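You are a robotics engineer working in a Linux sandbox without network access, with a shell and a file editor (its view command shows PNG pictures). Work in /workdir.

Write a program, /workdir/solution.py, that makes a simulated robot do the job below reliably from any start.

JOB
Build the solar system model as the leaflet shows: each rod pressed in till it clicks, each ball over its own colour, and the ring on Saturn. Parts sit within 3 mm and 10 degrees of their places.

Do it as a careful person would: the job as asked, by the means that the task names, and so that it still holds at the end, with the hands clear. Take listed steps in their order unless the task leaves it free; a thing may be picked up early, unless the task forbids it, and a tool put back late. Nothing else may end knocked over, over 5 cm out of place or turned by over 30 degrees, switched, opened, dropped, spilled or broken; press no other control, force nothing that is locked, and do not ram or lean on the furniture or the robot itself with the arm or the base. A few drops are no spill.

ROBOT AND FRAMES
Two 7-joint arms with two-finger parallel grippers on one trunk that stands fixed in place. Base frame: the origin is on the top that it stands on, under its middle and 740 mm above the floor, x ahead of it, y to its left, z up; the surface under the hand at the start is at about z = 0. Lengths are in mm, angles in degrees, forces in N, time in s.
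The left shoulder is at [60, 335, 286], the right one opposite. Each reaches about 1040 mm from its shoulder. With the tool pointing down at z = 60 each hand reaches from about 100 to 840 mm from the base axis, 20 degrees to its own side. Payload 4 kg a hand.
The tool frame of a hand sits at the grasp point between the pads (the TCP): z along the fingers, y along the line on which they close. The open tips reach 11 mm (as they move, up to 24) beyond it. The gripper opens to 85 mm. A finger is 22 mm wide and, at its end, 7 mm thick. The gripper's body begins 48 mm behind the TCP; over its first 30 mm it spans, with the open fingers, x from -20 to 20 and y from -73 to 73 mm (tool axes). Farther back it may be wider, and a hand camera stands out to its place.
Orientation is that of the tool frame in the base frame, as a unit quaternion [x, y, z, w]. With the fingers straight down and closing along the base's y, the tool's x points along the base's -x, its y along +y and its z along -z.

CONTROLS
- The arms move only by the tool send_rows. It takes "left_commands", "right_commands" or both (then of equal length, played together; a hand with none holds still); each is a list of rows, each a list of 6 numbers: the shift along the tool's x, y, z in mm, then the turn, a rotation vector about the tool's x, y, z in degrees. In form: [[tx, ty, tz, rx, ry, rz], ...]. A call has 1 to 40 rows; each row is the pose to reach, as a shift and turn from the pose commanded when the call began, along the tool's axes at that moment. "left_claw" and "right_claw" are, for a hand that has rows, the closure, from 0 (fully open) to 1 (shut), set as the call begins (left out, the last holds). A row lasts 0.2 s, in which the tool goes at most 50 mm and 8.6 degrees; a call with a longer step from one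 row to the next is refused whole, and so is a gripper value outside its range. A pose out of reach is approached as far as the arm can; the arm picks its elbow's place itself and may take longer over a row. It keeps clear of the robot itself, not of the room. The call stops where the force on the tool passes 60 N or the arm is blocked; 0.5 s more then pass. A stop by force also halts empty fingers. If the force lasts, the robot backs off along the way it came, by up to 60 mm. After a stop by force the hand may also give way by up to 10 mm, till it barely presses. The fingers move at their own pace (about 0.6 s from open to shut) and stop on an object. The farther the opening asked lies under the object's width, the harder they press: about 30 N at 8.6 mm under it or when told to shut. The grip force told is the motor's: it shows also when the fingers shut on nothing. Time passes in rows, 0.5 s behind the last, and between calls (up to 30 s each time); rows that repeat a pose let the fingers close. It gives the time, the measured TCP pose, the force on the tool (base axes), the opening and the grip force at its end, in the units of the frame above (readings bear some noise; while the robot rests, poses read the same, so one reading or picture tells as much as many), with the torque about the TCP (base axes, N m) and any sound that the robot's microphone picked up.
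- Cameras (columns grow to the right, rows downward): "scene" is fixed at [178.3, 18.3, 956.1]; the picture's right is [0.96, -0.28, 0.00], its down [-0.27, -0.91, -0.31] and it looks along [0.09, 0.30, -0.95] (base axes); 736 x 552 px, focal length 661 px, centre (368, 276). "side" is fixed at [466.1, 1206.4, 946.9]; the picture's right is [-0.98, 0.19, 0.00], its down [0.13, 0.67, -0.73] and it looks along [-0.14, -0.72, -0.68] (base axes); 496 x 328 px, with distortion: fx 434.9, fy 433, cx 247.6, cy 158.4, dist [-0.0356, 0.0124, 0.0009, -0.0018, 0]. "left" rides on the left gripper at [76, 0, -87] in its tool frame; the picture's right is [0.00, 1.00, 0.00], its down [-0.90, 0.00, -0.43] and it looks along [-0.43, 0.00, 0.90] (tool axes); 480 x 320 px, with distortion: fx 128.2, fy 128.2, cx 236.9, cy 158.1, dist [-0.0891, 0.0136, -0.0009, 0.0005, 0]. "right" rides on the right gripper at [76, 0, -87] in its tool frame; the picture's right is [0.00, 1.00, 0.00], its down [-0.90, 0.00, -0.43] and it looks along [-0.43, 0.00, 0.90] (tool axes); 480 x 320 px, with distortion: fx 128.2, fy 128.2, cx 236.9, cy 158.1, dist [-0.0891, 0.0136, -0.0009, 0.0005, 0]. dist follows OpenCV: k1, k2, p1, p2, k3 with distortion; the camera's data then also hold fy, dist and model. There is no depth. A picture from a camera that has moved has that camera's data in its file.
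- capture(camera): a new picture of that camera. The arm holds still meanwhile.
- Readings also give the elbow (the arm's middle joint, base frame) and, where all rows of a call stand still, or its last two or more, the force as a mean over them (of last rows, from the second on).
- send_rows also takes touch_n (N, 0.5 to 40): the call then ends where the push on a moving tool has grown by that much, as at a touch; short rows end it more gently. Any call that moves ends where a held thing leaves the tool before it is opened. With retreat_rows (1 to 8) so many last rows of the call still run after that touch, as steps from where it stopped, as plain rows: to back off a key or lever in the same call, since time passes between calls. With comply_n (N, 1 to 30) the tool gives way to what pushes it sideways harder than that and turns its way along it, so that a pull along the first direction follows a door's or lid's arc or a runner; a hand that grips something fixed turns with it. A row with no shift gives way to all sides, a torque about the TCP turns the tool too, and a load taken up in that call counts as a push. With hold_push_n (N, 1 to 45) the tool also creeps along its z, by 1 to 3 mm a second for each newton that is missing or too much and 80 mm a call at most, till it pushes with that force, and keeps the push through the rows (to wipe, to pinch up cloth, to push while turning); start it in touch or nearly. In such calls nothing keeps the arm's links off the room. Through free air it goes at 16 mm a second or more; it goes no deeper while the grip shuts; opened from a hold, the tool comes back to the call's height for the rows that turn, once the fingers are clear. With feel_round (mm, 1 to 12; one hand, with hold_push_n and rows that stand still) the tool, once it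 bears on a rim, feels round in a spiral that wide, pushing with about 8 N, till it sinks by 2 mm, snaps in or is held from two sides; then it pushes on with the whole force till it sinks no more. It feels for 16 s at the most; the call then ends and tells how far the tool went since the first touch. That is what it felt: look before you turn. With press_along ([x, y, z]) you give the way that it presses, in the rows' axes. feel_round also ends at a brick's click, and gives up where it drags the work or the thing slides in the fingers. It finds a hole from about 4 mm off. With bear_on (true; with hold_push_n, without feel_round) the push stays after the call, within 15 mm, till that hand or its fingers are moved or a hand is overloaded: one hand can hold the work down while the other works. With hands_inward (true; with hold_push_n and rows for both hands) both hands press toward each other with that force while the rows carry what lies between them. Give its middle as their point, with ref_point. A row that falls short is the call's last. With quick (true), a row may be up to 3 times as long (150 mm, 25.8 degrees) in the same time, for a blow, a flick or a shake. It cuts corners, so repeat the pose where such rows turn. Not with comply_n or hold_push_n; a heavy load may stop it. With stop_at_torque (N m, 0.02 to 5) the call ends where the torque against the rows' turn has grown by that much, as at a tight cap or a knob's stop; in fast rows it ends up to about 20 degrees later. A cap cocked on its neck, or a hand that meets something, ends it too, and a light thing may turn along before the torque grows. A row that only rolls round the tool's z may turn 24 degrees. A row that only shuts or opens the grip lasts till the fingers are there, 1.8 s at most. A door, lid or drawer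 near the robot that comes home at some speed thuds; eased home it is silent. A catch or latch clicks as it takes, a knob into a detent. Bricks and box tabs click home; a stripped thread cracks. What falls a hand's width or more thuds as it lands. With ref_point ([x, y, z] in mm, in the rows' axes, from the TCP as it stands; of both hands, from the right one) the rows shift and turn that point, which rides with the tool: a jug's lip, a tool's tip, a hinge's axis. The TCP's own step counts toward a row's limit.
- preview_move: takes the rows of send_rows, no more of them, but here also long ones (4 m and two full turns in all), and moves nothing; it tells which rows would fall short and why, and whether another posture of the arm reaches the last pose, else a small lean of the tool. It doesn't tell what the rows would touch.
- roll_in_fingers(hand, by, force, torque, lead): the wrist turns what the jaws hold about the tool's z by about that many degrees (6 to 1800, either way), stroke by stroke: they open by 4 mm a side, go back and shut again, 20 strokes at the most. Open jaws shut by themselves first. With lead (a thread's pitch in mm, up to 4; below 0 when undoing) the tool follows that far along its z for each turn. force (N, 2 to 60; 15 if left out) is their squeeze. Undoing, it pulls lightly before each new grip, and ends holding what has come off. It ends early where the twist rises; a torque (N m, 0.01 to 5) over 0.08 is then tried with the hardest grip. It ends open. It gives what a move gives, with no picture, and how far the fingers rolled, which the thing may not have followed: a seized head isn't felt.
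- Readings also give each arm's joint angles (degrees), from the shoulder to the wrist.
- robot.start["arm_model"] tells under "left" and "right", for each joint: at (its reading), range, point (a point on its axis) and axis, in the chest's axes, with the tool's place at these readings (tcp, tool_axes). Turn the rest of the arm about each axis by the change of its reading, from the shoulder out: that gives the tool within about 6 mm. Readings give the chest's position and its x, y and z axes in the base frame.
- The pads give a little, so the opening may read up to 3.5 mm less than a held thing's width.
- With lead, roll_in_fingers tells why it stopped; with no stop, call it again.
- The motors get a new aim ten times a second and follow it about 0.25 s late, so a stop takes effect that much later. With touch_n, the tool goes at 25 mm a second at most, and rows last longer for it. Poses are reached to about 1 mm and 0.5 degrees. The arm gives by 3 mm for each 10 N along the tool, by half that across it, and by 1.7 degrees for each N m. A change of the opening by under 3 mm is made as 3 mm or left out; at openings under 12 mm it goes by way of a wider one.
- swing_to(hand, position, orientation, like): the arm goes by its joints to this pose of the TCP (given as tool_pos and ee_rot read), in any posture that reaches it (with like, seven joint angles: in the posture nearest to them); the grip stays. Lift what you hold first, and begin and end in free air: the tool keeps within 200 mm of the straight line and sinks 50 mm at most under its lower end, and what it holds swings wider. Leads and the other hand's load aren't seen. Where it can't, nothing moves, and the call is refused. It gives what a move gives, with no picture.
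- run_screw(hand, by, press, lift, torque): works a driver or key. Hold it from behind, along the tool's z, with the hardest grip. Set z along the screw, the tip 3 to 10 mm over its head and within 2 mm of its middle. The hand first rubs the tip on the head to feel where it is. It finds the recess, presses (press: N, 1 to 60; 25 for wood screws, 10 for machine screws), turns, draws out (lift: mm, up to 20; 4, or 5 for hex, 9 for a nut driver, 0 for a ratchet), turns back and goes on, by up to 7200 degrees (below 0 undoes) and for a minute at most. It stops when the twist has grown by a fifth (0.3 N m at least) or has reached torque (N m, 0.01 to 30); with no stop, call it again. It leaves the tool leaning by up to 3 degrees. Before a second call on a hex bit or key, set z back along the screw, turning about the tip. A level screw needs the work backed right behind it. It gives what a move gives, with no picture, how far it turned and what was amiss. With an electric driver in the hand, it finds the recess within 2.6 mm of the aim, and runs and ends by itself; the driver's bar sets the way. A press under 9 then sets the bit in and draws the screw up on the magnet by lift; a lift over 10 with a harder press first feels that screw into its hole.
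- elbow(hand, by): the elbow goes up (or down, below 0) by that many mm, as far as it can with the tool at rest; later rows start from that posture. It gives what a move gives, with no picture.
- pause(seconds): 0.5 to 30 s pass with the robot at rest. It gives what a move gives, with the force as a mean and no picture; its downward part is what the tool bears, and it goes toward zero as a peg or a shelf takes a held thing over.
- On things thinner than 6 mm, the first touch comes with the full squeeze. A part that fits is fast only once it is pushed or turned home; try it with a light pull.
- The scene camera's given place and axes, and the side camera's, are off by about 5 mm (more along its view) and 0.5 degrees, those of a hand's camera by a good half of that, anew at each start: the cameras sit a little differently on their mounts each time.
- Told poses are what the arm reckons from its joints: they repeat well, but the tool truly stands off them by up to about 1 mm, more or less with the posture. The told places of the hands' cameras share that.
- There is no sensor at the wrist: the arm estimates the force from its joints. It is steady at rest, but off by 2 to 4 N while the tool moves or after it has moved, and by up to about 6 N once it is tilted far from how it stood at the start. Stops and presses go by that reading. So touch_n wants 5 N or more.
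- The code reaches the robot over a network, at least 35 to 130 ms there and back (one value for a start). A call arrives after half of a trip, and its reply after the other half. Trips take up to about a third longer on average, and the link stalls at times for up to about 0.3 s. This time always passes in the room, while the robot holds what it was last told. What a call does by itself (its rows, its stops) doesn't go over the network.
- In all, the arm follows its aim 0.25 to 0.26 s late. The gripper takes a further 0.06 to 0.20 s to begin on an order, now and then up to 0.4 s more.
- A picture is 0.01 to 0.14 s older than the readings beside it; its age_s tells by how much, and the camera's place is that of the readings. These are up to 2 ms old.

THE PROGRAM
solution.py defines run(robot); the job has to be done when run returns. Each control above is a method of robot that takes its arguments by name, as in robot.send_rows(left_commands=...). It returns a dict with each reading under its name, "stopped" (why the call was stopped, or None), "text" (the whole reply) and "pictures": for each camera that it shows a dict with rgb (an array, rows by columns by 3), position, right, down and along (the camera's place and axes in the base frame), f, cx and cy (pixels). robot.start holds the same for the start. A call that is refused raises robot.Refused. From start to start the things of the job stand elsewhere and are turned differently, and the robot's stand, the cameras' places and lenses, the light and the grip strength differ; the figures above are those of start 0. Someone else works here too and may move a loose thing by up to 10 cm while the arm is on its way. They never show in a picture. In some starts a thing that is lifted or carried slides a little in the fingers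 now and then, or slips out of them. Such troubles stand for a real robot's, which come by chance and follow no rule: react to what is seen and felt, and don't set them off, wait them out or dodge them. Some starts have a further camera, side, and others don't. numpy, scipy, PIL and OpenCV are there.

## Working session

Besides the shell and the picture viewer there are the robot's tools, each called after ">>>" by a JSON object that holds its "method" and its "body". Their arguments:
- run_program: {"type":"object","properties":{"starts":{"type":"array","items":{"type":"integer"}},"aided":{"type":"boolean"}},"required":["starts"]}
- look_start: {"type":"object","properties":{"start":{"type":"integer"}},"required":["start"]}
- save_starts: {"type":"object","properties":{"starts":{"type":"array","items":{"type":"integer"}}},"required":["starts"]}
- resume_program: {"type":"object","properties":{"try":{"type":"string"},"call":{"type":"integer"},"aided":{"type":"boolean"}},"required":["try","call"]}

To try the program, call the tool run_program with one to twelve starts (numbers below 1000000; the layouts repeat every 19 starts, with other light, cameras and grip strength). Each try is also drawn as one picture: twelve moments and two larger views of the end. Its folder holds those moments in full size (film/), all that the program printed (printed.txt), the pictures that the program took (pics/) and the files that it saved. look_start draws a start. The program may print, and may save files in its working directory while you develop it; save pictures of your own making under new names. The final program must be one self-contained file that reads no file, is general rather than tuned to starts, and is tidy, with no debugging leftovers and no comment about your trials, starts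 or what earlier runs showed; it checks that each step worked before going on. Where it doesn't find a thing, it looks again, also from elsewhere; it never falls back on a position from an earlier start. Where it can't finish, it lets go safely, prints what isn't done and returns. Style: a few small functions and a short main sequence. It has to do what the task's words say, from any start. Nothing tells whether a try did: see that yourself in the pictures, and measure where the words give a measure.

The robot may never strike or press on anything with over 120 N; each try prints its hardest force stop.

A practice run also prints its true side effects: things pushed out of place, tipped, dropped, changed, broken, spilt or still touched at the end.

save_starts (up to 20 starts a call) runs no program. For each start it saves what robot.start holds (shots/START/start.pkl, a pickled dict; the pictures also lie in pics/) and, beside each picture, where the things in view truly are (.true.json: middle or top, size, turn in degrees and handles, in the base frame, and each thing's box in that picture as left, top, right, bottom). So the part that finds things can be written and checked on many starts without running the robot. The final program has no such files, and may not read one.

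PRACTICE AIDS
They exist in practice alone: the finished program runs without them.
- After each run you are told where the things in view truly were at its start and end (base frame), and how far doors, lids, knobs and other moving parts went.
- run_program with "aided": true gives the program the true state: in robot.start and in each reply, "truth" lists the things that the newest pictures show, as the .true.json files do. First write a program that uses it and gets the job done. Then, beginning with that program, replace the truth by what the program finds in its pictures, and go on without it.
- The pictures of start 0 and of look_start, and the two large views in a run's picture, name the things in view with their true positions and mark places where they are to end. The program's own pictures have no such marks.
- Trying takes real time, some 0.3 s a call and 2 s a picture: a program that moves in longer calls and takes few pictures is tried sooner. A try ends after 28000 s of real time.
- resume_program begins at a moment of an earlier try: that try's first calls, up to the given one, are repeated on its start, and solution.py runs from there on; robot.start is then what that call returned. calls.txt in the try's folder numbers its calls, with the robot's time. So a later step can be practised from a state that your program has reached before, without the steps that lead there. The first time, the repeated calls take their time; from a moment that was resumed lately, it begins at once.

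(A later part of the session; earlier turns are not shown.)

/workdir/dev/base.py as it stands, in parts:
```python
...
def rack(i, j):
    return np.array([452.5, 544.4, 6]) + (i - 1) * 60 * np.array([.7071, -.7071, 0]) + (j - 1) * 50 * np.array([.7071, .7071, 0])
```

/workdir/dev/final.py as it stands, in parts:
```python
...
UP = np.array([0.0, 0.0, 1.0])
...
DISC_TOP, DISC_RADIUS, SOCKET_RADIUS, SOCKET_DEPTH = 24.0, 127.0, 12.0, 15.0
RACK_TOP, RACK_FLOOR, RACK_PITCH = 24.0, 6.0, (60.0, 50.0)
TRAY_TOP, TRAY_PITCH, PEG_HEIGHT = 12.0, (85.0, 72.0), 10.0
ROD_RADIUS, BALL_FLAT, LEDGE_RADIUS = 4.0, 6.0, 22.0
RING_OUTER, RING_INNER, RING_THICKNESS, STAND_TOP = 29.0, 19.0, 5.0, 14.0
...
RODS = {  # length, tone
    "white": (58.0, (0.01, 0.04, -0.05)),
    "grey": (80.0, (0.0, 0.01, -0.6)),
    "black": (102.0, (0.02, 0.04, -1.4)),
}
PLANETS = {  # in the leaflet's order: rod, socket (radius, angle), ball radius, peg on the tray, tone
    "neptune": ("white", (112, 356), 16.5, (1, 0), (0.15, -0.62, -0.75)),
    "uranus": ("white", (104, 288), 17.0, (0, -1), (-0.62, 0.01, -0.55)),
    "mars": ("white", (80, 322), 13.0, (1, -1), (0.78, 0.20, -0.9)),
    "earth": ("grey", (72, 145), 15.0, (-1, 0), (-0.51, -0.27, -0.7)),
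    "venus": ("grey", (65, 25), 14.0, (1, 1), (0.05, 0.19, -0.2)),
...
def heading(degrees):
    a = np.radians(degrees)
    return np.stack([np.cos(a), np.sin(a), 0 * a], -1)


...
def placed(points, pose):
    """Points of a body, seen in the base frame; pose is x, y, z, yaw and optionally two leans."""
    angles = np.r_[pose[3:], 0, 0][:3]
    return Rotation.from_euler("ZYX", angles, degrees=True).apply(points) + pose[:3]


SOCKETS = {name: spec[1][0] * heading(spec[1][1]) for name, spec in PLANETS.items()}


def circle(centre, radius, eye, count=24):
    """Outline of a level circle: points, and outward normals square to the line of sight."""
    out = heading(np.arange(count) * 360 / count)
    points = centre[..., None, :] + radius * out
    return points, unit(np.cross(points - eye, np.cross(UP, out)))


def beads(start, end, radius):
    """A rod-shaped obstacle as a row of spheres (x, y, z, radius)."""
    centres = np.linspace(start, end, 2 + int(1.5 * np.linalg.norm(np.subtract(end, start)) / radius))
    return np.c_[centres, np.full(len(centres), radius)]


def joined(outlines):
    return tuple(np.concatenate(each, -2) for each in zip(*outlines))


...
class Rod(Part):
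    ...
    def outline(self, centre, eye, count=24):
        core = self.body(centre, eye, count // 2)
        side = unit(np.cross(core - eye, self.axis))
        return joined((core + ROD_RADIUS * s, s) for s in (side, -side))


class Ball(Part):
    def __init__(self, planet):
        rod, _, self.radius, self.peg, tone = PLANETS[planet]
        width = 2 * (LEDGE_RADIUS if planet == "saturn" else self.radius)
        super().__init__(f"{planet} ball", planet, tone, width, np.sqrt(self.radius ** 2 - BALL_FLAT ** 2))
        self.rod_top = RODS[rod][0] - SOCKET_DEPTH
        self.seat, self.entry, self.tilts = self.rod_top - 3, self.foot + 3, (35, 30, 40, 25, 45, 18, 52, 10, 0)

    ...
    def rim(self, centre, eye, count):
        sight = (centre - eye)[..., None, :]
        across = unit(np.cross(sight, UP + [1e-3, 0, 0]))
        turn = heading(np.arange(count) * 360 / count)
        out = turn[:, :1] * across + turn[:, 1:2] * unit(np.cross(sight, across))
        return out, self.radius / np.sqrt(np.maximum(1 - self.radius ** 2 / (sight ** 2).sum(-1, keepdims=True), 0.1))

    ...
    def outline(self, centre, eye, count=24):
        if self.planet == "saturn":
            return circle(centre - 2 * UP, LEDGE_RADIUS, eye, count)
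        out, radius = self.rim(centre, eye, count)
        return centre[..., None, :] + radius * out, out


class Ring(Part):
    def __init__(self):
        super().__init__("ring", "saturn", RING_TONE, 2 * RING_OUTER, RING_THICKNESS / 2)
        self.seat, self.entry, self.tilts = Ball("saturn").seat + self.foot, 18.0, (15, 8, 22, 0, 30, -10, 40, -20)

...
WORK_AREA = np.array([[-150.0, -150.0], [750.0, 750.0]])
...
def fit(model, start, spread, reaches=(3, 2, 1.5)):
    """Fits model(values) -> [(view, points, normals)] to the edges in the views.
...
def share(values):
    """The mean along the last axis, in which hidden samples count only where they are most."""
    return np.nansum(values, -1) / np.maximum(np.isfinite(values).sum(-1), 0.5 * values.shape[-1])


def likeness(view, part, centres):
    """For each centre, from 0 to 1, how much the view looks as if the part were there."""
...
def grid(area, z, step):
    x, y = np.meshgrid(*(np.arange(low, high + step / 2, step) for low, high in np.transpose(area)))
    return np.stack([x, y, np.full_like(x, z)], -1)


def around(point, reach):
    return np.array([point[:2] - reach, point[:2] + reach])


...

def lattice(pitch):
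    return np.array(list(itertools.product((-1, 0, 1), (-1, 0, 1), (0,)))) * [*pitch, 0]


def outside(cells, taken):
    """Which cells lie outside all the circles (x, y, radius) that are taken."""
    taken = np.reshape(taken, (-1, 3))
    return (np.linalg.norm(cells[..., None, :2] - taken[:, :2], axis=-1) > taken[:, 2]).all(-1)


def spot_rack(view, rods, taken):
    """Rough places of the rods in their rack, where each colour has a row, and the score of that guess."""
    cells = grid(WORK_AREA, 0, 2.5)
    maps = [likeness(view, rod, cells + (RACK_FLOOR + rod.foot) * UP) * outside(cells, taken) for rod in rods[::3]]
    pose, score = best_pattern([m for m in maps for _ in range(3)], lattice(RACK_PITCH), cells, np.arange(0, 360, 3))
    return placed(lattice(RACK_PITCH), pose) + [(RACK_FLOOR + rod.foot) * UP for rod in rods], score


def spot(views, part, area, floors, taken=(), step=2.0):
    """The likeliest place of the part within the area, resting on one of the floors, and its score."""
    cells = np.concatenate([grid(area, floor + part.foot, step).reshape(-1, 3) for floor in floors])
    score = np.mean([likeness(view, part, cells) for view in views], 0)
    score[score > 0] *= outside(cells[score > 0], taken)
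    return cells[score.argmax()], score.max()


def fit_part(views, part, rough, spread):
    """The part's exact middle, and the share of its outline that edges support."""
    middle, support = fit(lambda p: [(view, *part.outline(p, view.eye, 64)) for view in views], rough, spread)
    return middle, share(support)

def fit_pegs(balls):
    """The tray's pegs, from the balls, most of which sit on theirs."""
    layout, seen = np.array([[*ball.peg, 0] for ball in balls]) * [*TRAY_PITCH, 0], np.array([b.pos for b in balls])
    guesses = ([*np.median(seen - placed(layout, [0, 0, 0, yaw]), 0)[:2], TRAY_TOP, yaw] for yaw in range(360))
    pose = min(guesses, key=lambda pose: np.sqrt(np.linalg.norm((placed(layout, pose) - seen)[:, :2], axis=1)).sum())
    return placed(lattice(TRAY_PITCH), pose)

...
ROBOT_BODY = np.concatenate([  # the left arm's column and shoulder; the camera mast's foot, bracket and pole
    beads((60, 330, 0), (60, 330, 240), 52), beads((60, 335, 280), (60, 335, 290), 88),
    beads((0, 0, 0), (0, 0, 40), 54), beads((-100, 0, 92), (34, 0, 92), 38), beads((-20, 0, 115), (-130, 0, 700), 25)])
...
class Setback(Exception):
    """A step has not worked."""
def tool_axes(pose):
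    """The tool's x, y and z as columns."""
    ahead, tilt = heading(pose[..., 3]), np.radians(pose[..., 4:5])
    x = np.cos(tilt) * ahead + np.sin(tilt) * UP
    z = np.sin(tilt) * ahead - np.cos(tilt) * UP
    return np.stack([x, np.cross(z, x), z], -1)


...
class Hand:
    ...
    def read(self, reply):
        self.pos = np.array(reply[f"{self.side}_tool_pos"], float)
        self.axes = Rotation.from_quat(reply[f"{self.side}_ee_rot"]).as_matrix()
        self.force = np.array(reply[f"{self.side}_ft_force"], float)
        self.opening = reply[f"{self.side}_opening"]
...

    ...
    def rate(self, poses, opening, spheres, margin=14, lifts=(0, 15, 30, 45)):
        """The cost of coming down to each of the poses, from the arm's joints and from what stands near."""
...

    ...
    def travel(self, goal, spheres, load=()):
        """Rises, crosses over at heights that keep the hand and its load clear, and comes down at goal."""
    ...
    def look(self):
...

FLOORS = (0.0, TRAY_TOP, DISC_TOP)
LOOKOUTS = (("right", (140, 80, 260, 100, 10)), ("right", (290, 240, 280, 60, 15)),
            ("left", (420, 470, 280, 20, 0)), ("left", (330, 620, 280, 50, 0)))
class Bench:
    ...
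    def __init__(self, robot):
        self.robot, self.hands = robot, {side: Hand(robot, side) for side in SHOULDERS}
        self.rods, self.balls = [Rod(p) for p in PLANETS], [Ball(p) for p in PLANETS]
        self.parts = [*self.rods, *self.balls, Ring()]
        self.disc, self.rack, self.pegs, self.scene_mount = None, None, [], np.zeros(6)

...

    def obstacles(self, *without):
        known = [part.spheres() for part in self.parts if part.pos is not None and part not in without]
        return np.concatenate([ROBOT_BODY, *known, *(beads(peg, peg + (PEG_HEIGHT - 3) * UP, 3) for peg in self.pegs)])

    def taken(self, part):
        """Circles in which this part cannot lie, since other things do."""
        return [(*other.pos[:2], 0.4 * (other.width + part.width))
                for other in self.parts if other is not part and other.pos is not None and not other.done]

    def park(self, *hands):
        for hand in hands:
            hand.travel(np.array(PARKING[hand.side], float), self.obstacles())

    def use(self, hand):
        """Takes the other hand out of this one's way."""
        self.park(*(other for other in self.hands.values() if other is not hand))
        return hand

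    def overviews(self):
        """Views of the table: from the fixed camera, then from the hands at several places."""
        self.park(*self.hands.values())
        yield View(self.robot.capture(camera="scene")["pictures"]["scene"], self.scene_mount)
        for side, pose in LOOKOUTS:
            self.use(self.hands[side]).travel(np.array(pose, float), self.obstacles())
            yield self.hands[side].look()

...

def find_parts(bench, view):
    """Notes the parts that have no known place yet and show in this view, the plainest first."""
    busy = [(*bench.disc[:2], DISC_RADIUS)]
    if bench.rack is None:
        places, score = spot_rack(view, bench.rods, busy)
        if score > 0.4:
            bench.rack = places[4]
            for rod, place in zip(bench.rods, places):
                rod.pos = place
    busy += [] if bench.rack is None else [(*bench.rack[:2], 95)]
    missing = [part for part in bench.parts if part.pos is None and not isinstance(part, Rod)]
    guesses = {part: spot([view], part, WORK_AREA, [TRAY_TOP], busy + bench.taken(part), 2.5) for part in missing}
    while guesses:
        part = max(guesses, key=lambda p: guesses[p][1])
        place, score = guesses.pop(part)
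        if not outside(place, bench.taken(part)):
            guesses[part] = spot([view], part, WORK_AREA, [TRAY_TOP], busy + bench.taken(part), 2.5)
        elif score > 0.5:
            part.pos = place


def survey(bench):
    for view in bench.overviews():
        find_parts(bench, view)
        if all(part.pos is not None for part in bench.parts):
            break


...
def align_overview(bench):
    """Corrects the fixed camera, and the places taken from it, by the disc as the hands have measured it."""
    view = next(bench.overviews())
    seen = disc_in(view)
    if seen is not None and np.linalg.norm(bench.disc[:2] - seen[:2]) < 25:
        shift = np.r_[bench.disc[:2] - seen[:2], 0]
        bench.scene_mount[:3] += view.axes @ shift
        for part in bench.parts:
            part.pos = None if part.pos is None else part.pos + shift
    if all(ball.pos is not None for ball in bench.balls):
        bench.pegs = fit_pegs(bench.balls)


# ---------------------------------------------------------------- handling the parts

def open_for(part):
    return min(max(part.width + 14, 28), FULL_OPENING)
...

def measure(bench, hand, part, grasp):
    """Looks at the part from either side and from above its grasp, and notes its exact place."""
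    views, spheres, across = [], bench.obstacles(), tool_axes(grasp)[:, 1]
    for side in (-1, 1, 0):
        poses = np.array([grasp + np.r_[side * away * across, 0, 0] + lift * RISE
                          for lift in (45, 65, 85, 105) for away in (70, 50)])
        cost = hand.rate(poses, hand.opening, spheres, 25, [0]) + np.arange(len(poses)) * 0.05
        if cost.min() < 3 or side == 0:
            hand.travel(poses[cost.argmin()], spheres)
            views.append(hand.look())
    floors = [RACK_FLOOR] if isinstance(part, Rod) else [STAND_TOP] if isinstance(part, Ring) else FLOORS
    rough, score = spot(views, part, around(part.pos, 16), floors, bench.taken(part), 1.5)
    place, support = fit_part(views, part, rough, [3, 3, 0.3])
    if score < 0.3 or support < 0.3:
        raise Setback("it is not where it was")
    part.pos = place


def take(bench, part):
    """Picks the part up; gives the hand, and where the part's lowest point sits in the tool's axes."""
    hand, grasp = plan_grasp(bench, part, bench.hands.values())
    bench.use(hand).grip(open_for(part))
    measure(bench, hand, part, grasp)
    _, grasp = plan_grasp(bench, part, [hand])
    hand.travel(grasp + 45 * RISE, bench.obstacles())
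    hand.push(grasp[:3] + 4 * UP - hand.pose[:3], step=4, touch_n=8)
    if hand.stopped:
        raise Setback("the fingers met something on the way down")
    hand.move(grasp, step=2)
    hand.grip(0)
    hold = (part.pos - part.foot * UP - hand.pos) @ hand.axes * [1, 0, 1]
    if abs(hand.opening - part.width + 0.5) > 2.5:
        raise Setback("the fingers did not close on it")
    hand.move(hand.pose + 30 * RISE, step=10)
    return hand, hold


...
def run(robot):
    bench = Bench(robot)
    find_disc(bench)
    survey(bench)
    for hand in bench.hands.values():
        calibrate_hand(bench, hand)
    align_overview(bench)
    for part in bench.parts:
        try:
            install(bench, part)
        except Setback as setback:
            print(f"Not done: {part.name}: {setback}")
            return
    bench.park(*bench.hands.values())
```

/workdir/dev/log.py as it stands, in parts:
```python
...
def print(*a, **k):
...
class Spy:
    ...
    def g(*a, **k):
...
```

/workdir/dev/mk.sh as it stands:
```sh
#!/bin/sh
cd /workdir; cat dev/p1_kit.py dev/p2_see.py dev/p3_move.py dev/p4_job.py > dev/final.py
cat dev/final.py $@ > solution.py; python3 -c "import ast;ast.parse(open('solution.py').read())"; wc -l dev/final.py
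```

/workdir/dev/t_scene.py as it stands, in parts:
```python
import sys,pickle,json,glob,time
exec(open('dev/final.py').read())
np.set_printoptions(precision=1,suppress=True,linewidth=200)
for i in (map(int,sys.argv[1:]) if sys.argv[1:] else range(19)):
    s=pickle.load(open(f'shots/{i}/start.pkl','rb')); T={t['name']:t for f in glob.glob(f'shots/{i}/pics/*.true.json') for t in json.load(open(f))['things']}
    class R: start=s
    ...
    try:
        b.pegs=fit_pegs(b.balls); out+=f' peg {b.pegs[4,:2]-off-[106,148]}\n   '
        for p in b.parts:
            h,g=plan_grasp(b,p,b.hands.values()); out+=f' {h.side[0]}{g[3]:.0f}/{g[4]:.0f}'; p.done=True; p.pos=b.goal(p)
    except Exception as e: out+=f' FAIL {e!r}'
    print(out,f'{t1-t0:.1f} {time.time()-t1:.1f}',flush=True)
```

>>> {"method": "resume_program", "body": {"try": "runs/013_start0", "call": 476}}

```text
start 0: the program ran to its end; ended at 775 s after 3 calls; force stops 0; side effects: none; picture: runs/014_start0/film.png
truly, at the start (base frame, mm): orbit disc middle [341.0, 312.0, 12.0], turned -143.0 degrees; sun ball middle [217.0, 139.0, 39.0], turned -135.0 degrees; mercury ball middle [109.0, 181.0, 23.0], turned -119.0 degrees; venus ball middle [19.0, 153.0, 25.0], turned -133.0 degrees; earth ball middle [166.0, 88.0, 26.0], turned -135.0 degrees; mars ball middle [97.0, 259.0, 24.0], turned -144.0 degrees; jupiter ball middle [115.0, 37.0, 35.0], turned -135.0 degrees; saturn ball middle [55.0, 98.0, 30.0], turned -135.0 degrees; uranus ball middle [157.0, 199.0, 28.0], turned -135.0 degrees; neptune ball middle [46.0, 209.0, 28.0], turned -135.0 degrees; planet ring middle [562.0, 435.0, 17.0], turned 135.0 degrees; long rod middle [460.0, 467.0, 57.0], turned 135.0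 degrees; medium rod middle [417.0, 509.0, 46.0], turned 135.0 degrees; medium rod middle [453.0, 544.0, 46.0], turned 135.0 degrees; medium rod middle [488.0, 580.0, 46.0], turned 135.0 degrees; short rod middle [375.0, 552.0, 35.0], turned 135.0 degrees
truly, at the end (base frame, mm): orbit disc middle [341.0, 312.0, 12.0], turned -143.0 degrees; sun ball middle [217.0, 139.0, 39.0], turned -135.0 degrees; mercury ball middle [326.0, 368.0, 87.0], turned -156.0 degrees; venus ball middle [310.0, 255.0, 86.0], turned 167.0 degrees; earth ball middle [413.0, 314.0, 86.0], turned -105.0 degrees; mars ball middle [261.0, 314.0, 64.0], turned -167.0 degrees; jupiter ball middle [115.0, 37.0, 35.0], turned -135.0 degrees; saturn ball middle [55.0, 98.0, 30.0], turned -135.0 degrees; uranus ball middle [256.0, 372.0, 64.0], turned 150.0 degrees; neptune ball middle [247.0, 252.0, 64.0], turned -120.0 degrees; planet ring middle [562.0, 435.0, 17.0], turned 135.0 degrees; long rod middle [394.0, 392.0, 60.0], turned 128.0 degrees; medium rod middle [413.0, 314.0, 49.0], turned 135.0 degrees; medium rod middle [310.0, 255.0, 49.0], turned 37.0 degrees; medium rod middle [326.0, 368.0, 49.0], turned 60.0 degrees; long rod middle [388.0, 238.0, 60.0], turned 98.0 degrees
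['t: 774.6', 'right_tool_pos: [56.5, 99.5, 33.5]', 'right_ee_rot: [-0.315, 0.924, -0.068, -0.204]', 'right_ft_force: [-1.2, -2.5, 16.3]', 'right_ft_torque: [0.05, -0.05, -0.1]', 'right_opening: 60.5', 'right_grip_force: 4.2', 'right_joint angles: [78.9, 49.6, 0.2, 91.4, -19.0, 59.6, 151.6]', 'right_elbow: [127.0, -17.1, 559.1]', "right joints allow a turn about the tool's z of: [160.0, -90.0]"]
every row is in reach
```

View /workdir/tmp/m1.png

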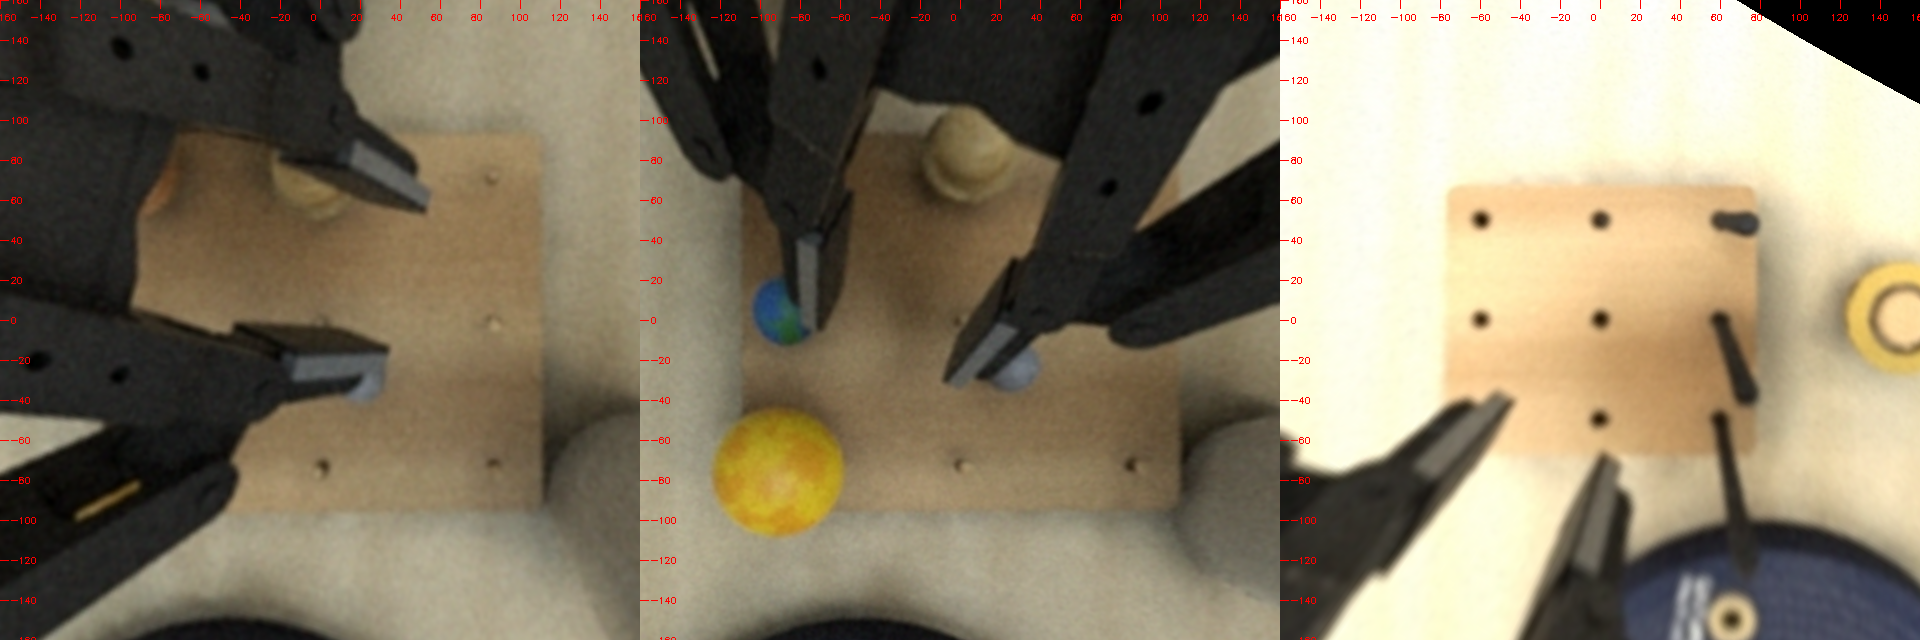

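```bash
cd /workdir && python3 - <<'E'
s=open('dev/p1_kit.py').read()
s=s.replace('''RACK_TOP, RACK_FLOOR, RACK_PITCH = 24.0, 6.0, (60.0, 50.0)
TRAY_TOP, TRAY_PITCH, PEG_HEIGHT = 12.0, (85.0, 72.0), 10.0
ROD_RADIUS, BALL_FLAT, LEDGE_RADIUS = 4.0, 6.0, 22.0''','''RACK_TOP, RACK_FLOOR, RACK_PITCH, RACK_HALF = 24.0, 6.0, (60.0, 50.0, 0.0), (77.0, 67.0)
TRAY_TOP, PEG_HEIGHT, TRAY_PITCH, TRAY_HALF = 12.0, 10.0, (85.0, 72.0, 0.0), (110.0, 95.0)
ROD_RADIUS, BALL_FLAT, LEDGE_RADIUS, LEDGE_DROP = 4.0, 6.0, 22.0, 3.5''')
s=s.replace('''SOCKETS = {name: spec[1][0] * heading(spec[1][1]) for name, spec in PLANETS.items()}
''','''SOCKETS = {name: spec[1][0] * heading(spec[1][1]) for name, spec in PLANETS.items()}
PEGS = np.array([(*spec[3], 0) for spec in PLANETS.values()]) * TRAY_PITCH
RACK_HOLES = np.array(list(itertools.product((-1, 0, 1), (-1, 0, 1), (0,)))) * RACK_PITCH
''')
s=s.replace("rod, _, self.radius, self.peg, tone = PLANETS[planet]","rod, _, self.radius, _, tone = PLANETS[planet]")
s=s.replace('''        if self.planet == "saturn":
            return circle(centre - 2 * UP, LEDGE_RADIUS, eye, count)
        out, radius = self.rim(centre, eye, count)
        return centre[..., None, :] + radius * out, out
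''','''        out, radius = self.rim(centre, eye, count)
        ledge = [circle(centre - LEDGE_DROP * UP, LEDGE_RADIUS, eye, count // 2)] if self.planet == "saturn" else []
        return joined([(centre[..., None, :] + radius * out, out), *ledge])
''')
s=s.replace('Ball("saturn").seat + self.foot, 18.0','Ball("saturn").seat, 18.0')
s=s.replace('''        self.rod_top = RODS[rod][0] - SOCKET_DEPTH
        self.seat, self.entry, self.tilts = self.rod_top - 3, self.foot + 3, (35, 30, 40, 25, 45, 18, 52, 10, 0)''','''        self.seat, self.entry = RODS[rod][0] - SOCKET_DEPTH - 3, self.foot + 3
        self.tilts = (35, 30, 40, 25, 45, 18, 52, 10, 0)''')
open('dev/p1_kit.py','w').write(s)

s=open('dev/p2_see.py').read()
s=s[:s.index('def lattice')]+'''def outside(cells, taken):
    """Which cells lie outside all the circles (x, y, radius) that are taken."""
    taken = np.reshape(taken, (-1, 3))
    return (np.linalg.norm(cells[..., None, :2] - taken[:, :2], axis=-1) > taken[:, 2]).all(-1)


def spot_holder(view, parts, places, floor, taken):
    """The pose of the rack or the tray, from most of its parts standing at their places; None if none shows."""
    cells = grid(WORK_AREA, floor, 2.5)
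    free = outside(cells, taken)
    maps = [likeness(view, part, cells + part.foot * UP) * free for part in parts]
    pose, score = best_pattern(maps, places, cells, np.arange(0, 360, 1.5))
    return pose if score > 0.33 else None


def spot(views, part, cells):
    """The likeliest of the cells for the part's middle, and its score."""
    score = np.mean([likeness(view, part, cells) for view in views], 0)
    return cells[score.argmax()], score.max()


def fit_part(views, part, rough, spread):
    """The part's exact middle, and the share of its outline that edges support."""
    middle, support = fit(lambda p: [(view, *part.outline(p, view.eye, 64)) for view in views], rough, spread)
    return middle, share(support)
'''
open('dev/p2_see.py','w').write(s)

s=open('dev/p4_job.py').read()
s=s.replace("FLOORS = (0.0, TRAY_TOP, DISC_TOP)\n","")
s=s.replace("self.disc, self.rack, self.pegs, self.scene_mount = None, None, [], np.zeros(6)","self.disc, self.rack, self.tray, self.stand, self.scene_mount = None, None, None, None, np.zeros(6)")
s=s[:s.index("    def obstacles(")]+'''    def obstacles(self, *without):
        known = [part.spheres() for part in self.parts if part.pos is not None and part not in without]
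        pegs = [] if self.tray is None else placed(PEGS, self.tray)
        return np.concatenate([ROBOT_BODY, *known, *(beads(peg, peg + (PEG_HEIGHT - 3) * UP, 3) for peg in pegs)])

    def floor(self, points):
        """The height of what lies under the points."""
        height = np.where(outside(points, [(*self.disc[:2], DISC_RADIUS)]), 0.0, DISC_TOP)
        for pose, half, top in ((self.tray, TRAY_HALF, TRAY_TOP), (self.rack, RACK_HALF, RACK_TOP)):
            if pose is not None:
                height[(np.abs(placed(points - pose[:3], [0, 0, 0, -pose[3]])[:, :2]) < half).all(1)] = top
        return height

    def places(self, part, area, step):
        """Where in the area the part's middle could be: resting on something, and not where another thing is."""
        cells = grid(area, 0, step).reshape(-1, 3)
        taken = [(*other.pos[:2], 0.4 * (other.width + part.width))
                 for other in self.parts if other is not part and other.pos is not None and not other.done]
        if self.stand is not None and not isinstance(part, Ring):
            taken.append((*self.stand[:2], RING_OUTER))
        cells = cells[outside(cells, taken)]
        floor = RACK_FLOOR if isinstance(part, Rod) else STAND_TOP if isinstance(part, Ring) else self.floor(cells)
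        return cells + np.reshape(floor + part.foot, (-1, 1)) * UP

'''+s[s.index("    def park("):]
s=s[:s.index("def find_parts")]+'''def find_parts(bench, view):
    """Notes the rack, the tray and the parts that show in this view and have no known place yet."""
    busy = [(*bench.disc[:2], DISC_RADIUS)]
    if bench.rack is None:
        bench.rack = spot_holder(view, bench.rods, RACK_HOLES, RACK_FLOOR, busy)
        for rod, hole in zip(bench.rods, [] if bench.rack is None else placed(RACK_HOLES, bench.rack)):
            rod.pos = hole + rod.foot * UP
    if bench.tray is None:
        bench.tray = spot_holder(view, bench.balls, PEGS, TRAY_TOP, busy)
    for ball, peg in zip(bench.balls, [] if bench.tray is None else placed(PEGS, bench.tray)):
        if ball.pos is None:
            place, score = spot([view], ball, bench.places(ball, around(peg, 42), 1.5))
            ball.pos = place if score > 0.33 else None
    if bench.ring.pos is None:
        place, score = spot([view], bench.ring, bench.places(bench.ring, WORK_AREA, 2.5))
        bench.ring.pos = bench.stand = place if score > 0.5 else None


'''+s[s.index("def survey"):]
s=s.replace('''        self.rods, self.balls = [Rod(p) for p in PLANETS], [Ball(p) for p in PLANETS]
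        self.parts = [*self.rods, *self.balls, Ring()]''','''        self.rods, self.balls, self.ring = [Rod(p) for p in PLANETS], [Ball(p) for p in PLANETS], Ring()
        self.parts = [*self.rods, *self.balls, self.ring]''')
s=s[:s.index("        for part in bench.parts:\n            part.pos = None if")]+'''        for place in (bench.rack, bench.tray, *(part.pos for part in bench.parts)):
            if place is not None:
                place[:3] += shift
'''+s[s.index("\n\n# ---------------------------------------------------------------- handling"):]
s=s[:s.index("def measure(")]+'''def measure(bench, hand, part, grasp):
    """Looks at the part from the left, from the right and from straight on, and notes its exact place."""
    views, spheres, axes = [], bench.obstacles(), tool_axes(grasp)
    for side in (-1, 1, 0):
        sights = [(16 - 0.3 * back, side * aside, 70 + back) for back in (0, 25, 50, 80) for aside in (70, 45)]
        poses = np.array([np.r_[part.pos - axes @ sight, grasp[3:]] for sight in sights])
        cost = hand.rate(poses, hand.opening, spheres, 25, [0]) + np.arange(len(poses)) * 0.05
        if cost.min() < 3:
            hand.travel(poses[cost.argmin()], spheres)
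            views.append(hand.look())
    if not views:
        raise Setback("the hand cannot get a look at it")
    rough, score = spot(views, part, bench.places(part, around(part.pos, 16), 1.5))
    place, support = fit_part(views, part, rough, [3, 3, 0.3])
    if score < 0.25 or support < 0.3:
        raise Setback("it is not where it was")
    part.pos = place


'''+s[s.index("def take("):]
s=s.replace('''            print(f"Not done: {part.name}: {setback}")
            return''','''            print(f"Not done: {part.name}: {setback}")
            [hand.look() for hand in bench.hands.values()]
            robot.capture(camera="scene")
            return''')
open('dev/p4_job.py','w').write(s)
s=open('dev/t_scene.py').read()
s=s.replace("b.pegs=fit_pegs(b.balls); out+=f' peg {b.pegs[4,:2]-off-[106,148]}\\n   '","out+=f' tray {b.tray[:2]-off-[106,148]} {b.tray[3]} {b.rack[3]}'")
s=s.replace("out+=f' {h.side[0]}{g[3]:.0f}/{g[4]:.0f}'; ","")
s=s.replace("exec(open('dev/final.py').read())","""exec(open('dev/final.py').read())
SC=[];_s=spot;_b=best_pattern
def spot(*a): r=_s(*a); SC.append(round(float(r[1]),2)); return r
def best_pattern(*a): r=_b(*a); SC.append(round(float(r[1]),2)); return r""")
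s=s.replace("print(out,","print(out,SC,").replace("flush=True)","flush=True); SC.clear()")
open('dev/t_scene.py','w').write(s)
E
dev/mk.sh dev/log.py; python3 dev/t_scene.py
```

```text
835 dev/final.py
0 [11.7  2.3] rack [ 0.8 -1.7] tray [-0.2 -0.3] 135.0 313.5 [0.4, 0.64, 0.65, 0.95, 0.93, 0.94, 0.86, 0.83, 0.84, 0.6, 0.77, 0.88, 0.95] 16.6 2.8
1 [-12.7  -7.8] rack [-2.3  0.9] tray [ 1.7 -2.7] 135.0 315.0 [0.4, 0.74, 0.57, 0.95, 0.96, 0.95, 0.86, 0.87, 0.9, 0.59, 0.8, 0.91, 0.91] 15.9 2.9
2 [-1.1 -0.4] rack [1.1 3.5] tray [-2.4  2.4] 135.0 315.0 [0.4, 0.78, 0.54, 0.92, 0.93, 0.92, 0.82, 0.79, 0.79, 0.59, 0.84, 0.74, 0.89] 15.8 3.1
3 [-0.9  9.7] rack [-1.6  3.4] tray [-2.6 -2.7] 136.5 315.0 [0.4, 0.77, 0.55, 0.92, 0.92, 0.91, 0.76, 0.83, 0.82, 0.56, 0.84, 0.91, 0.81] 16.8 2.9
4 [-2.3 -0.8] rack [-0.2 -1.1] tray [1.3 0.3] 135.0 315.0 [0.4, 0.83, 0.58, 0.93, 0.98, 0.95, 0.81, 0.83, 0.88, 0.64, 0.9, 0.91, 0.95] 14.9 2.9
5 [-7.8  3.2] rack [ 0.3 -0.1] tray [-0.7  1.3] 135.0 315.0 [0.4, 0.81, 0.56, 0.96, 0.96, 0.95, 0.78, 0.72, 0.87, 0.61, 0.79, 0.93, 0.93] 16.2 2.8
6 [-2.9 12.2] rack [-2.1 -4.1] tray [-0.6  2.3] 135.0 315.0 [0.4, 0.5, 0.51, 0.89, 0.93, 0.85, 0.8, 0.73, 0.83, 0.43, 0.68, 0.88, 0.89] 17.0 2.9
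7 [ 7.8 -1. ] rack [-0.3 -0.9] tray [1.2 0.5] 135.0 315.0 [0.4, 0.85, 0.56, 0.94, 0.97, 0.97, 0.83, 0.87, 0.89, 0.54, 0.85, 0.92, 0.94] 18.4 3.1
8 [-2.   5.7] rack [-0.5 -2.6] tray [ 3.5 -1.2] 135.0 315.0 [0.4, 0.84, 0.61, 0.95, 0.97, 0.95, 0.79, 0.84, 0.87, 0.68, 0.89, 0.94, 0.85] 15.6 3.3
9 [-4.4 -8.3] rack [ 1.9 -1.1] tray [-1.6  2.8] 135.0 315.0 [0.4, 0.74, 0.57, 0.98, 0.98, 0.96, 0.79, 0.91, 0.87, 0.55, 0.84, 0.93, 0.92] 18.2 3.1
10 [-11.6  -3. ] rack [-3.4  1.1] tray [ 3.1 -2.5] 135.0 315.0 [0.4, 0.75, 0.55, 0.91, 0.9, 0.94, 0.82, 0.75, 0.83, 0.65, 0.84, 0.87, 0.93] 16.7 2.8
11 [ 6.9 -1.4] rack [0.6 2. ] tray [-0.4  0.9] 135.0 315.0 [0.4, 0.8, 0.58, 0.94, 0.98, 0.94, 0.81, 0.79, 0.89, 0.62, 0.85, 0.91, 0.94] 14.9 3.0
12 [-2.1  2.1] rack [-5.4  1. ] tray [ 1.1 -2.6] 135.0 315.0 [0.4, 0.8, 0.57, 0.94, 0.95, 0.93, 0.81, 0.85, 0.88, 0.61, 0.83, 0.88, 0.95] 19.3 3.1
13 [-4.8 -7.5] rack [-0.2 -1.9] tray [ 1.3 -0.5] 135.0 315.0 [0.4, 0.73, 0.55, 0.94, 0.94, 0.93, 0.81, 0.76, 0.85, 0.5, 0.86, 0.88, 0.95] 17.3 2.8
14 [ 3.1 -0. ] rack [-0.6  0.6] tray [0.9 2. ] 135.0 315.0 [0.4, 0.79, 0.59, 0.95, 0.95, 0.92, 0.82, 0.86, 0.88, 0.72, 0.86, 0.89, 0.95] 20.1 2.6
15 [-12.1  -0.8] rack [-0.4  3.9] tray [1.1 0.3] 135.0 315.0 [0.4, 0.79, 0.57, 0.96, 0.96, 0.95, 0.9, 0.83, 0.86, 0.6, 0.8, 0.93, 0.96] 19.1 3.6
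16 [5.4 2. ] rack [2.1 1.1] tray [1.1 2.5] 135.0 315.0 [0.4, 0.82, 0.64, 0.92, 0.97, 0.91, 0.78, 0.74, 0.91, 0.62, 0.82, 0.92, 0.93] 16.9 2.7
17 [1.2 4.4] rack [-1.2 -1.3] tray [ 2.8 -2.4] 135.0 315.0 [0.4, 0.57, 0.54, 0.92, 0.89, 0.85, 0.84, 0.72, 0.8, 0.57, 0.79, 0.77, 0.9] 17.4 3.1
18 [1.1 0.6] rack [-3.6 -5. ] tray [0.4 1.4] 135.0 315.0 [0.4, 0.82, 0.55, 0.94, 0.97, 0.92, 0.82, 0.86, 0.87, 0.53, 0.77, 0.91, 0.94] 19.5 3.5
```

>>> {"method": "run_program", "body": {"starts": [1,2,3,4], "aided": true}}

```text
start 1: the program ran to its end; ended at 236 s after 118 calls; force stops 0; side effects: ss rod uranus is still touched; picture: runs/015_start1/film.png
truly, at the start (base frame, mm): orbit disc middle [338.0, 302.0, 12.0], turned -123.0 degrees; sun ball middle [217.0, 139.0, 39.0], turned -135.0 degrees; mercury ball middle [103.0, 181.0, 23.0], turned -145.0 degrees; venus ball middle [10.0, 162.0, 25.0], turned -127.0 degrees; earth ball middle [166.0, 88.0, 26.0], turned -135.0 degrees; mars ball middle [110.0, 241.0, 24.0], turned -126.0 degrees; jupiter ball middle [115.0, 37.0, 35.0], turned -135.0 degrees; saturn ball middle [55.0, 98.0, 30.0], turned -135.0 degrees; uranus ball middle [157.0, 199.0, 28.0], turned -135.0 degrees; neptune ball middle [46.0, 209.0, 28.0], turned -135.0 degrees; planet ring middle [560.0, 434.0, 17.0], turned 132.0 degrees; long rod middle [460.0, 467.0, 57.0], turned 135.0 degrees; medium rod middle [417.0, 509.0, 46.0], turned 135.0 degrees; medium rod middle [453.0, 544.0, 46.0], turned 135.0 degrees; medium rod middle [488.0, 580.0, 46.0], turned 135.0 degrees; short rod middle [375.0, 552.0, 35.0], turned 135.0 degrees
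truly, at the end (base frame, mm): orbit disc middle [338.0, 302.0, 12.0], turned -123.0 degrees; sun ball middle [217.0, 139.0, 39.0], turned -135.0 degrees; mercury ball middle [103.0, 181.0, 23.0], turned -145.0 degrees; venus ball middle [10.0, 162.0, 25.0], turned -127.0 degrees; earth ball middle [166.0, 88.0, 26.0], turned -135.0 degrees; mars ball middle [110.0, 241.0, 24.0], turned -126.0 degrees; jupiter ball middle [115.0, 37.0, 35.0], turned -135.0 degrees; saturn ball middle [55.0, 98.0, 30.0], turned -135.0 degrees; uranus ball middle [157.0, 199.0, 28.0], turned -135.0 degrees; neptune ball middle [46.0, 209.0, 28.0], turned -135.0 degrees; planet ring middle [560.0, 434.0, 17.0], turned 132.0 degrees; long rod middle [460.0, 467.0, 57.0], turned 135.0 degrees; medium rod middle [417.0, 509.0, 46.0], turned 135.0 degrees; medium rod middle [453.0, 544.0, 46.0], turned 135.0 degrees; medium rod middle [488.0, 580.0, 46.0], turned 135.0 degrees; short rod middle [271.0, 212.0, 38.0], turned 19.0 degrees
Not done: white rod of uranus: it does not go in
end 292 s real, cpu 30

start 2: the program ran to its end; ended at 570 s after 350 calls; force stops 0; side effects: ss neptune is still touched; picture: runs/015_start2/film.png
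truly, at the start (base frame, mm): orbit disc middle [318.0, 328.0, 12.0], turned -131.0 degrees; sun ball middle [217.0, 139.0, 39.0], turned -135.0 degrees; mercury ball middle [125.0, 133.0, 23.0], turned -133.0 degrees; venus ball middle [25.0, 159.0, 25.0], turned -135.0 degrees; earth ball middle [166.0, 88.0, 26.0], turned -135.0 degrees; mars ball middle [106.0, 233.0, 24.0], turned -146.0 degrees; jupiter ball middle [115.0, 37.0, 35.0], turned -135.0 degrees; saturn ball middle [55.0, 98.0, 30.0], turned -135.0 degrees; uranus ball middle [157.0, 199.0, 28.0], turned -135.0 degrees; neptune ball middle [46.0, 209.0, 28.0], turned -135.0 degrees; planet ring middle [562.0, 435.0, 17.0], turned 135.0 degrees; long rod middle [460.0, 467.0, 57.0], turned 135.0 degrees; medium rod middle [417.0, 509.0, 46.0], turned 135.0 degrees; medium rod middle [453.0, 544.0, 46.0], turned 135.0 degrees; medium rod middle [488.0, 580.0, 46.0], turned 135.0 degrees; short rod middle [375.0, 552.0, 35.0], turned 135.0 degrees
truly, at the end (base frame, mm): orbit disc middle [318.0, 328.0, 12.0], turned -131.0 degrees; sun ball middle [217.0, 139.0, 39.0], turned -135.0 degrees; mercury ball middle [125.0, 133.0, 23.0], turned -133.0 degrees; venus ball middle [25.0, 159.0, 25.0], turned -135.0 degrees; earth ball middle [166.0, 88.0, 26.0], turned -135.0 degrees; mars ball middle [106.0, 233.0, 24.0], turned -146.0 degrees; jupiter ball middle [115.0, 37.0, 35.0], turned -135.0 degrees; saturn ball middle [55.0, 98.0, 30.0], turned -135.0 degrees; uranus ball middle [157.0, 199.0, 28.0], turned -135.0 degrees; neptune ball middle [239.0, 249.0, 105.0], turned -127.0 degrees; planet ring middle [562.0, 435.0, 17.0], turned 135.0 degrees; long rod middle [352.0, 418.0, 60.0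], turned 135.0 degrees; medium rod middle [388.0, 346.0, 49.0], turned 128.0 degrees; medium rod middle [300.0, 265.0, 49.0], turned 38.0 degrees; medium rod middle [291.0, 380.0, 49.0], turned 60.0 degrees; short rod middle [239.0, 248.0, 38.0], turned 30.0 degrees
Not done: neptune ball: the disc is not in view
end 674 s real, cpu 42

start 3: the program ran to its end; ended at 892 s after 521 calls; force stops 0; side effects: ss saturn is still touched; picture: runs/015_start3/film.png
truly, at the start (base frame, mm): orbit disc middle [346.0, 306.0, 12.0], turned -122.0 degrees; sun ball middle [217.0, 139.0, 39.0], turned -135.0 degrees; mercury ball middle [84.0, 158.0, 23.0], turned -114.0 degrees; venus ball middle [25.0, 164.0, 25.0], turned -135.0 degrees; earth ball middle [166.0, 88.0, 26.0], turned -135.0 degrees; mars ball middle [103.0, 233.0, 24.0], turned -127.0 degrees; jupiter ball middle [115.0, 37.0, 35.0], turned -135.0 degrees; saturn ball middle [55.0, 98.0, 30.0], turned -135.0 degrees; uranus ball middle [157.0, 199.0, 28.0], turned -135.0 degrees; neptune ball middle [46.0, 209.0, 28.0], turned -135.0 degrees; planet ring middle [565.0, 433.0, 17.0], turned 141.0 degrees; long rod middle [460.0, 467.0, 57.0], turned 135.0 degrees; medium rod middle [417.0, 509.0, 46.0], turned 135.0 degrees; medium rod middle [453.0, 544.0, 46.0], turned 135.0 degrees; medium rod middle [488.0, 580.0, 46.0], turned 135.0 degrees; short rod middle [375.0, 552.0, 35.0], turned 135.0 degrees
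truly, at the end (base frame, mm): orbit disc middle [346.0, 306.0, 12.0], turned -122.0 degrees; sun ball middle [217.0, 139.0, 39.0], turned -135.0 degrees; mercury ball middle [311.0, 353.0, 87.0], turned -152.0 degrees; venus ball middle [338.0, 242.0, 86.0], turned 45.0 degrees; earth ball middle [412.0, 335.0, 86.0], turned -97.0 degrees; mars ball middle [270.0, 278.0, 64.0], turned -149.0 degrees; jupiter ball middle [115.0, 37.0, 35.0], turned -135.0 degrees; saturn ball middle [365.0, 400.0, 150.0], turned 80.0 degrees; uranus ball middle [245.0, 331.0, 64.0], turned 165.0 degrees; neptune ball middle [280.0, 215.0, 64.0], turned 67.0 degrees; planet ring middle [565.0, 433.0, 17.0], turned 141.0 degrees; long rod middle [365.0, 400.0, 60.0], turned 135.0 degrees; medium rod middle [412.0, 335.0, 49.0], turned 136.0 degrees; medium rod middle [338.0, 242.0, 49.0], turned 31.0 degrees; medium rod middle [311.0, 353.0, 49.0], turned 60.0 degrees; long rod middle [417.0, 255.0, 60.0], turned 98.0 degrees
Not done: saturn ball: the disc is not in view
end 1045 s real, cpu 50

start 4: the program ran to its end; ended at 382 s after 216 calls; force stops 0; side effects: none; picture: runs/015_start4/film.png
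truly, at the start (base frame, mm): orbit disc middle [342.0, 324.0, 12.0], turned -130.0 degrees; sun ball middle [217.0, 139.0, 39.0], turned -135.0 degrees; mercury ball middle [132.0, 124.0, 23.0], turned -135.0 degrees; venus ball middle [8.0, 167.0, 25.0], turned -111.0 degrees; earth ball middle [166.0, 88.0, 26.0], turned -135.0 degrees; mars ball middle [115.0, 236.0, 24.0], turned -144.0 degrees; jupiter ball middle [115.0, 37.0, 35.0], turned -135.0 degrees; saturn ball middle [55.0, 98.0, 30.0], turned -135.0 degrees; uranus ball middle [157.0, 199.0, 28.0], turned -135.0 degrees; neptune ball middle [46.0, 209.0, 28.0], turned -135.0 degrees; planet ring middle [562.0, 435.0, 17.0], turned 135.0 degrees; long rod middle [460.0, 467.0, 57.0], turned 135.0 degrees; medium rod middle [417.0, 509.0, 46.0], turned 135.0 degrees; medium rod middle [453.0, 544.0, 46.0], turned 135.0 degrees; medium rod middle [488.0, 580.0, 46.0], turned 135.0 degrees; short rod middle [375.0, 552.0, 35.0], turned 135.0 degrees
truly, at the end (base frame, mm): orbit disc middle [342.0, 324.0, 12.0], turned -130.0 degrees; sun ball middle [217.0, 139.0, 39.0], turned -135.0 degrees; mercury ball middle [132.0, 124.0, 23.0], turned -135.0 degrees; venus ball middle [8.0, 167.0, 25.0], turned -111.0 degrees; earth ball middle [166.0, 88.0, 26.0], turned -135.0 degrees; mars ball middle [115.0, 236.0, 24.0], turned -144.0 degrees; jupiter ball middle [115.0, 37.0, 35.0], turned -135.0 degrees; saturn ball middle [55.0, 98.0, 30.0], turned -135.0 degrees; uranus ball middle [157.0, 199.0, 28.0], turned -135.0 degrees; neptune ball middle [46.0, 209.0, 28.0], turned -135.0 degrees; planet ring middle [562.0, 435.0, 17.0], turned 135.0 degrees; long rod middle [460.0, 467.0, 57.0], turned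 135.0 degrees; medium rod middle [411.0, 343.0, 49.0], turned 135.0 degrees; medium rod middle [325.0, 261.0, 49.0], turned 120.0 degrees; medium rod middle [277.0, 355.0, 28.0], turned -61.0 degrees; short rod middle [264.0, 242.0, 38.0], turned 29.0 degrees
Not done: grey rod of mercury: the left hand did not get there (stopped (left hand): the held thing left the tool; the commanded pose is now the measured one)
end 452 s real, cpu 33
```

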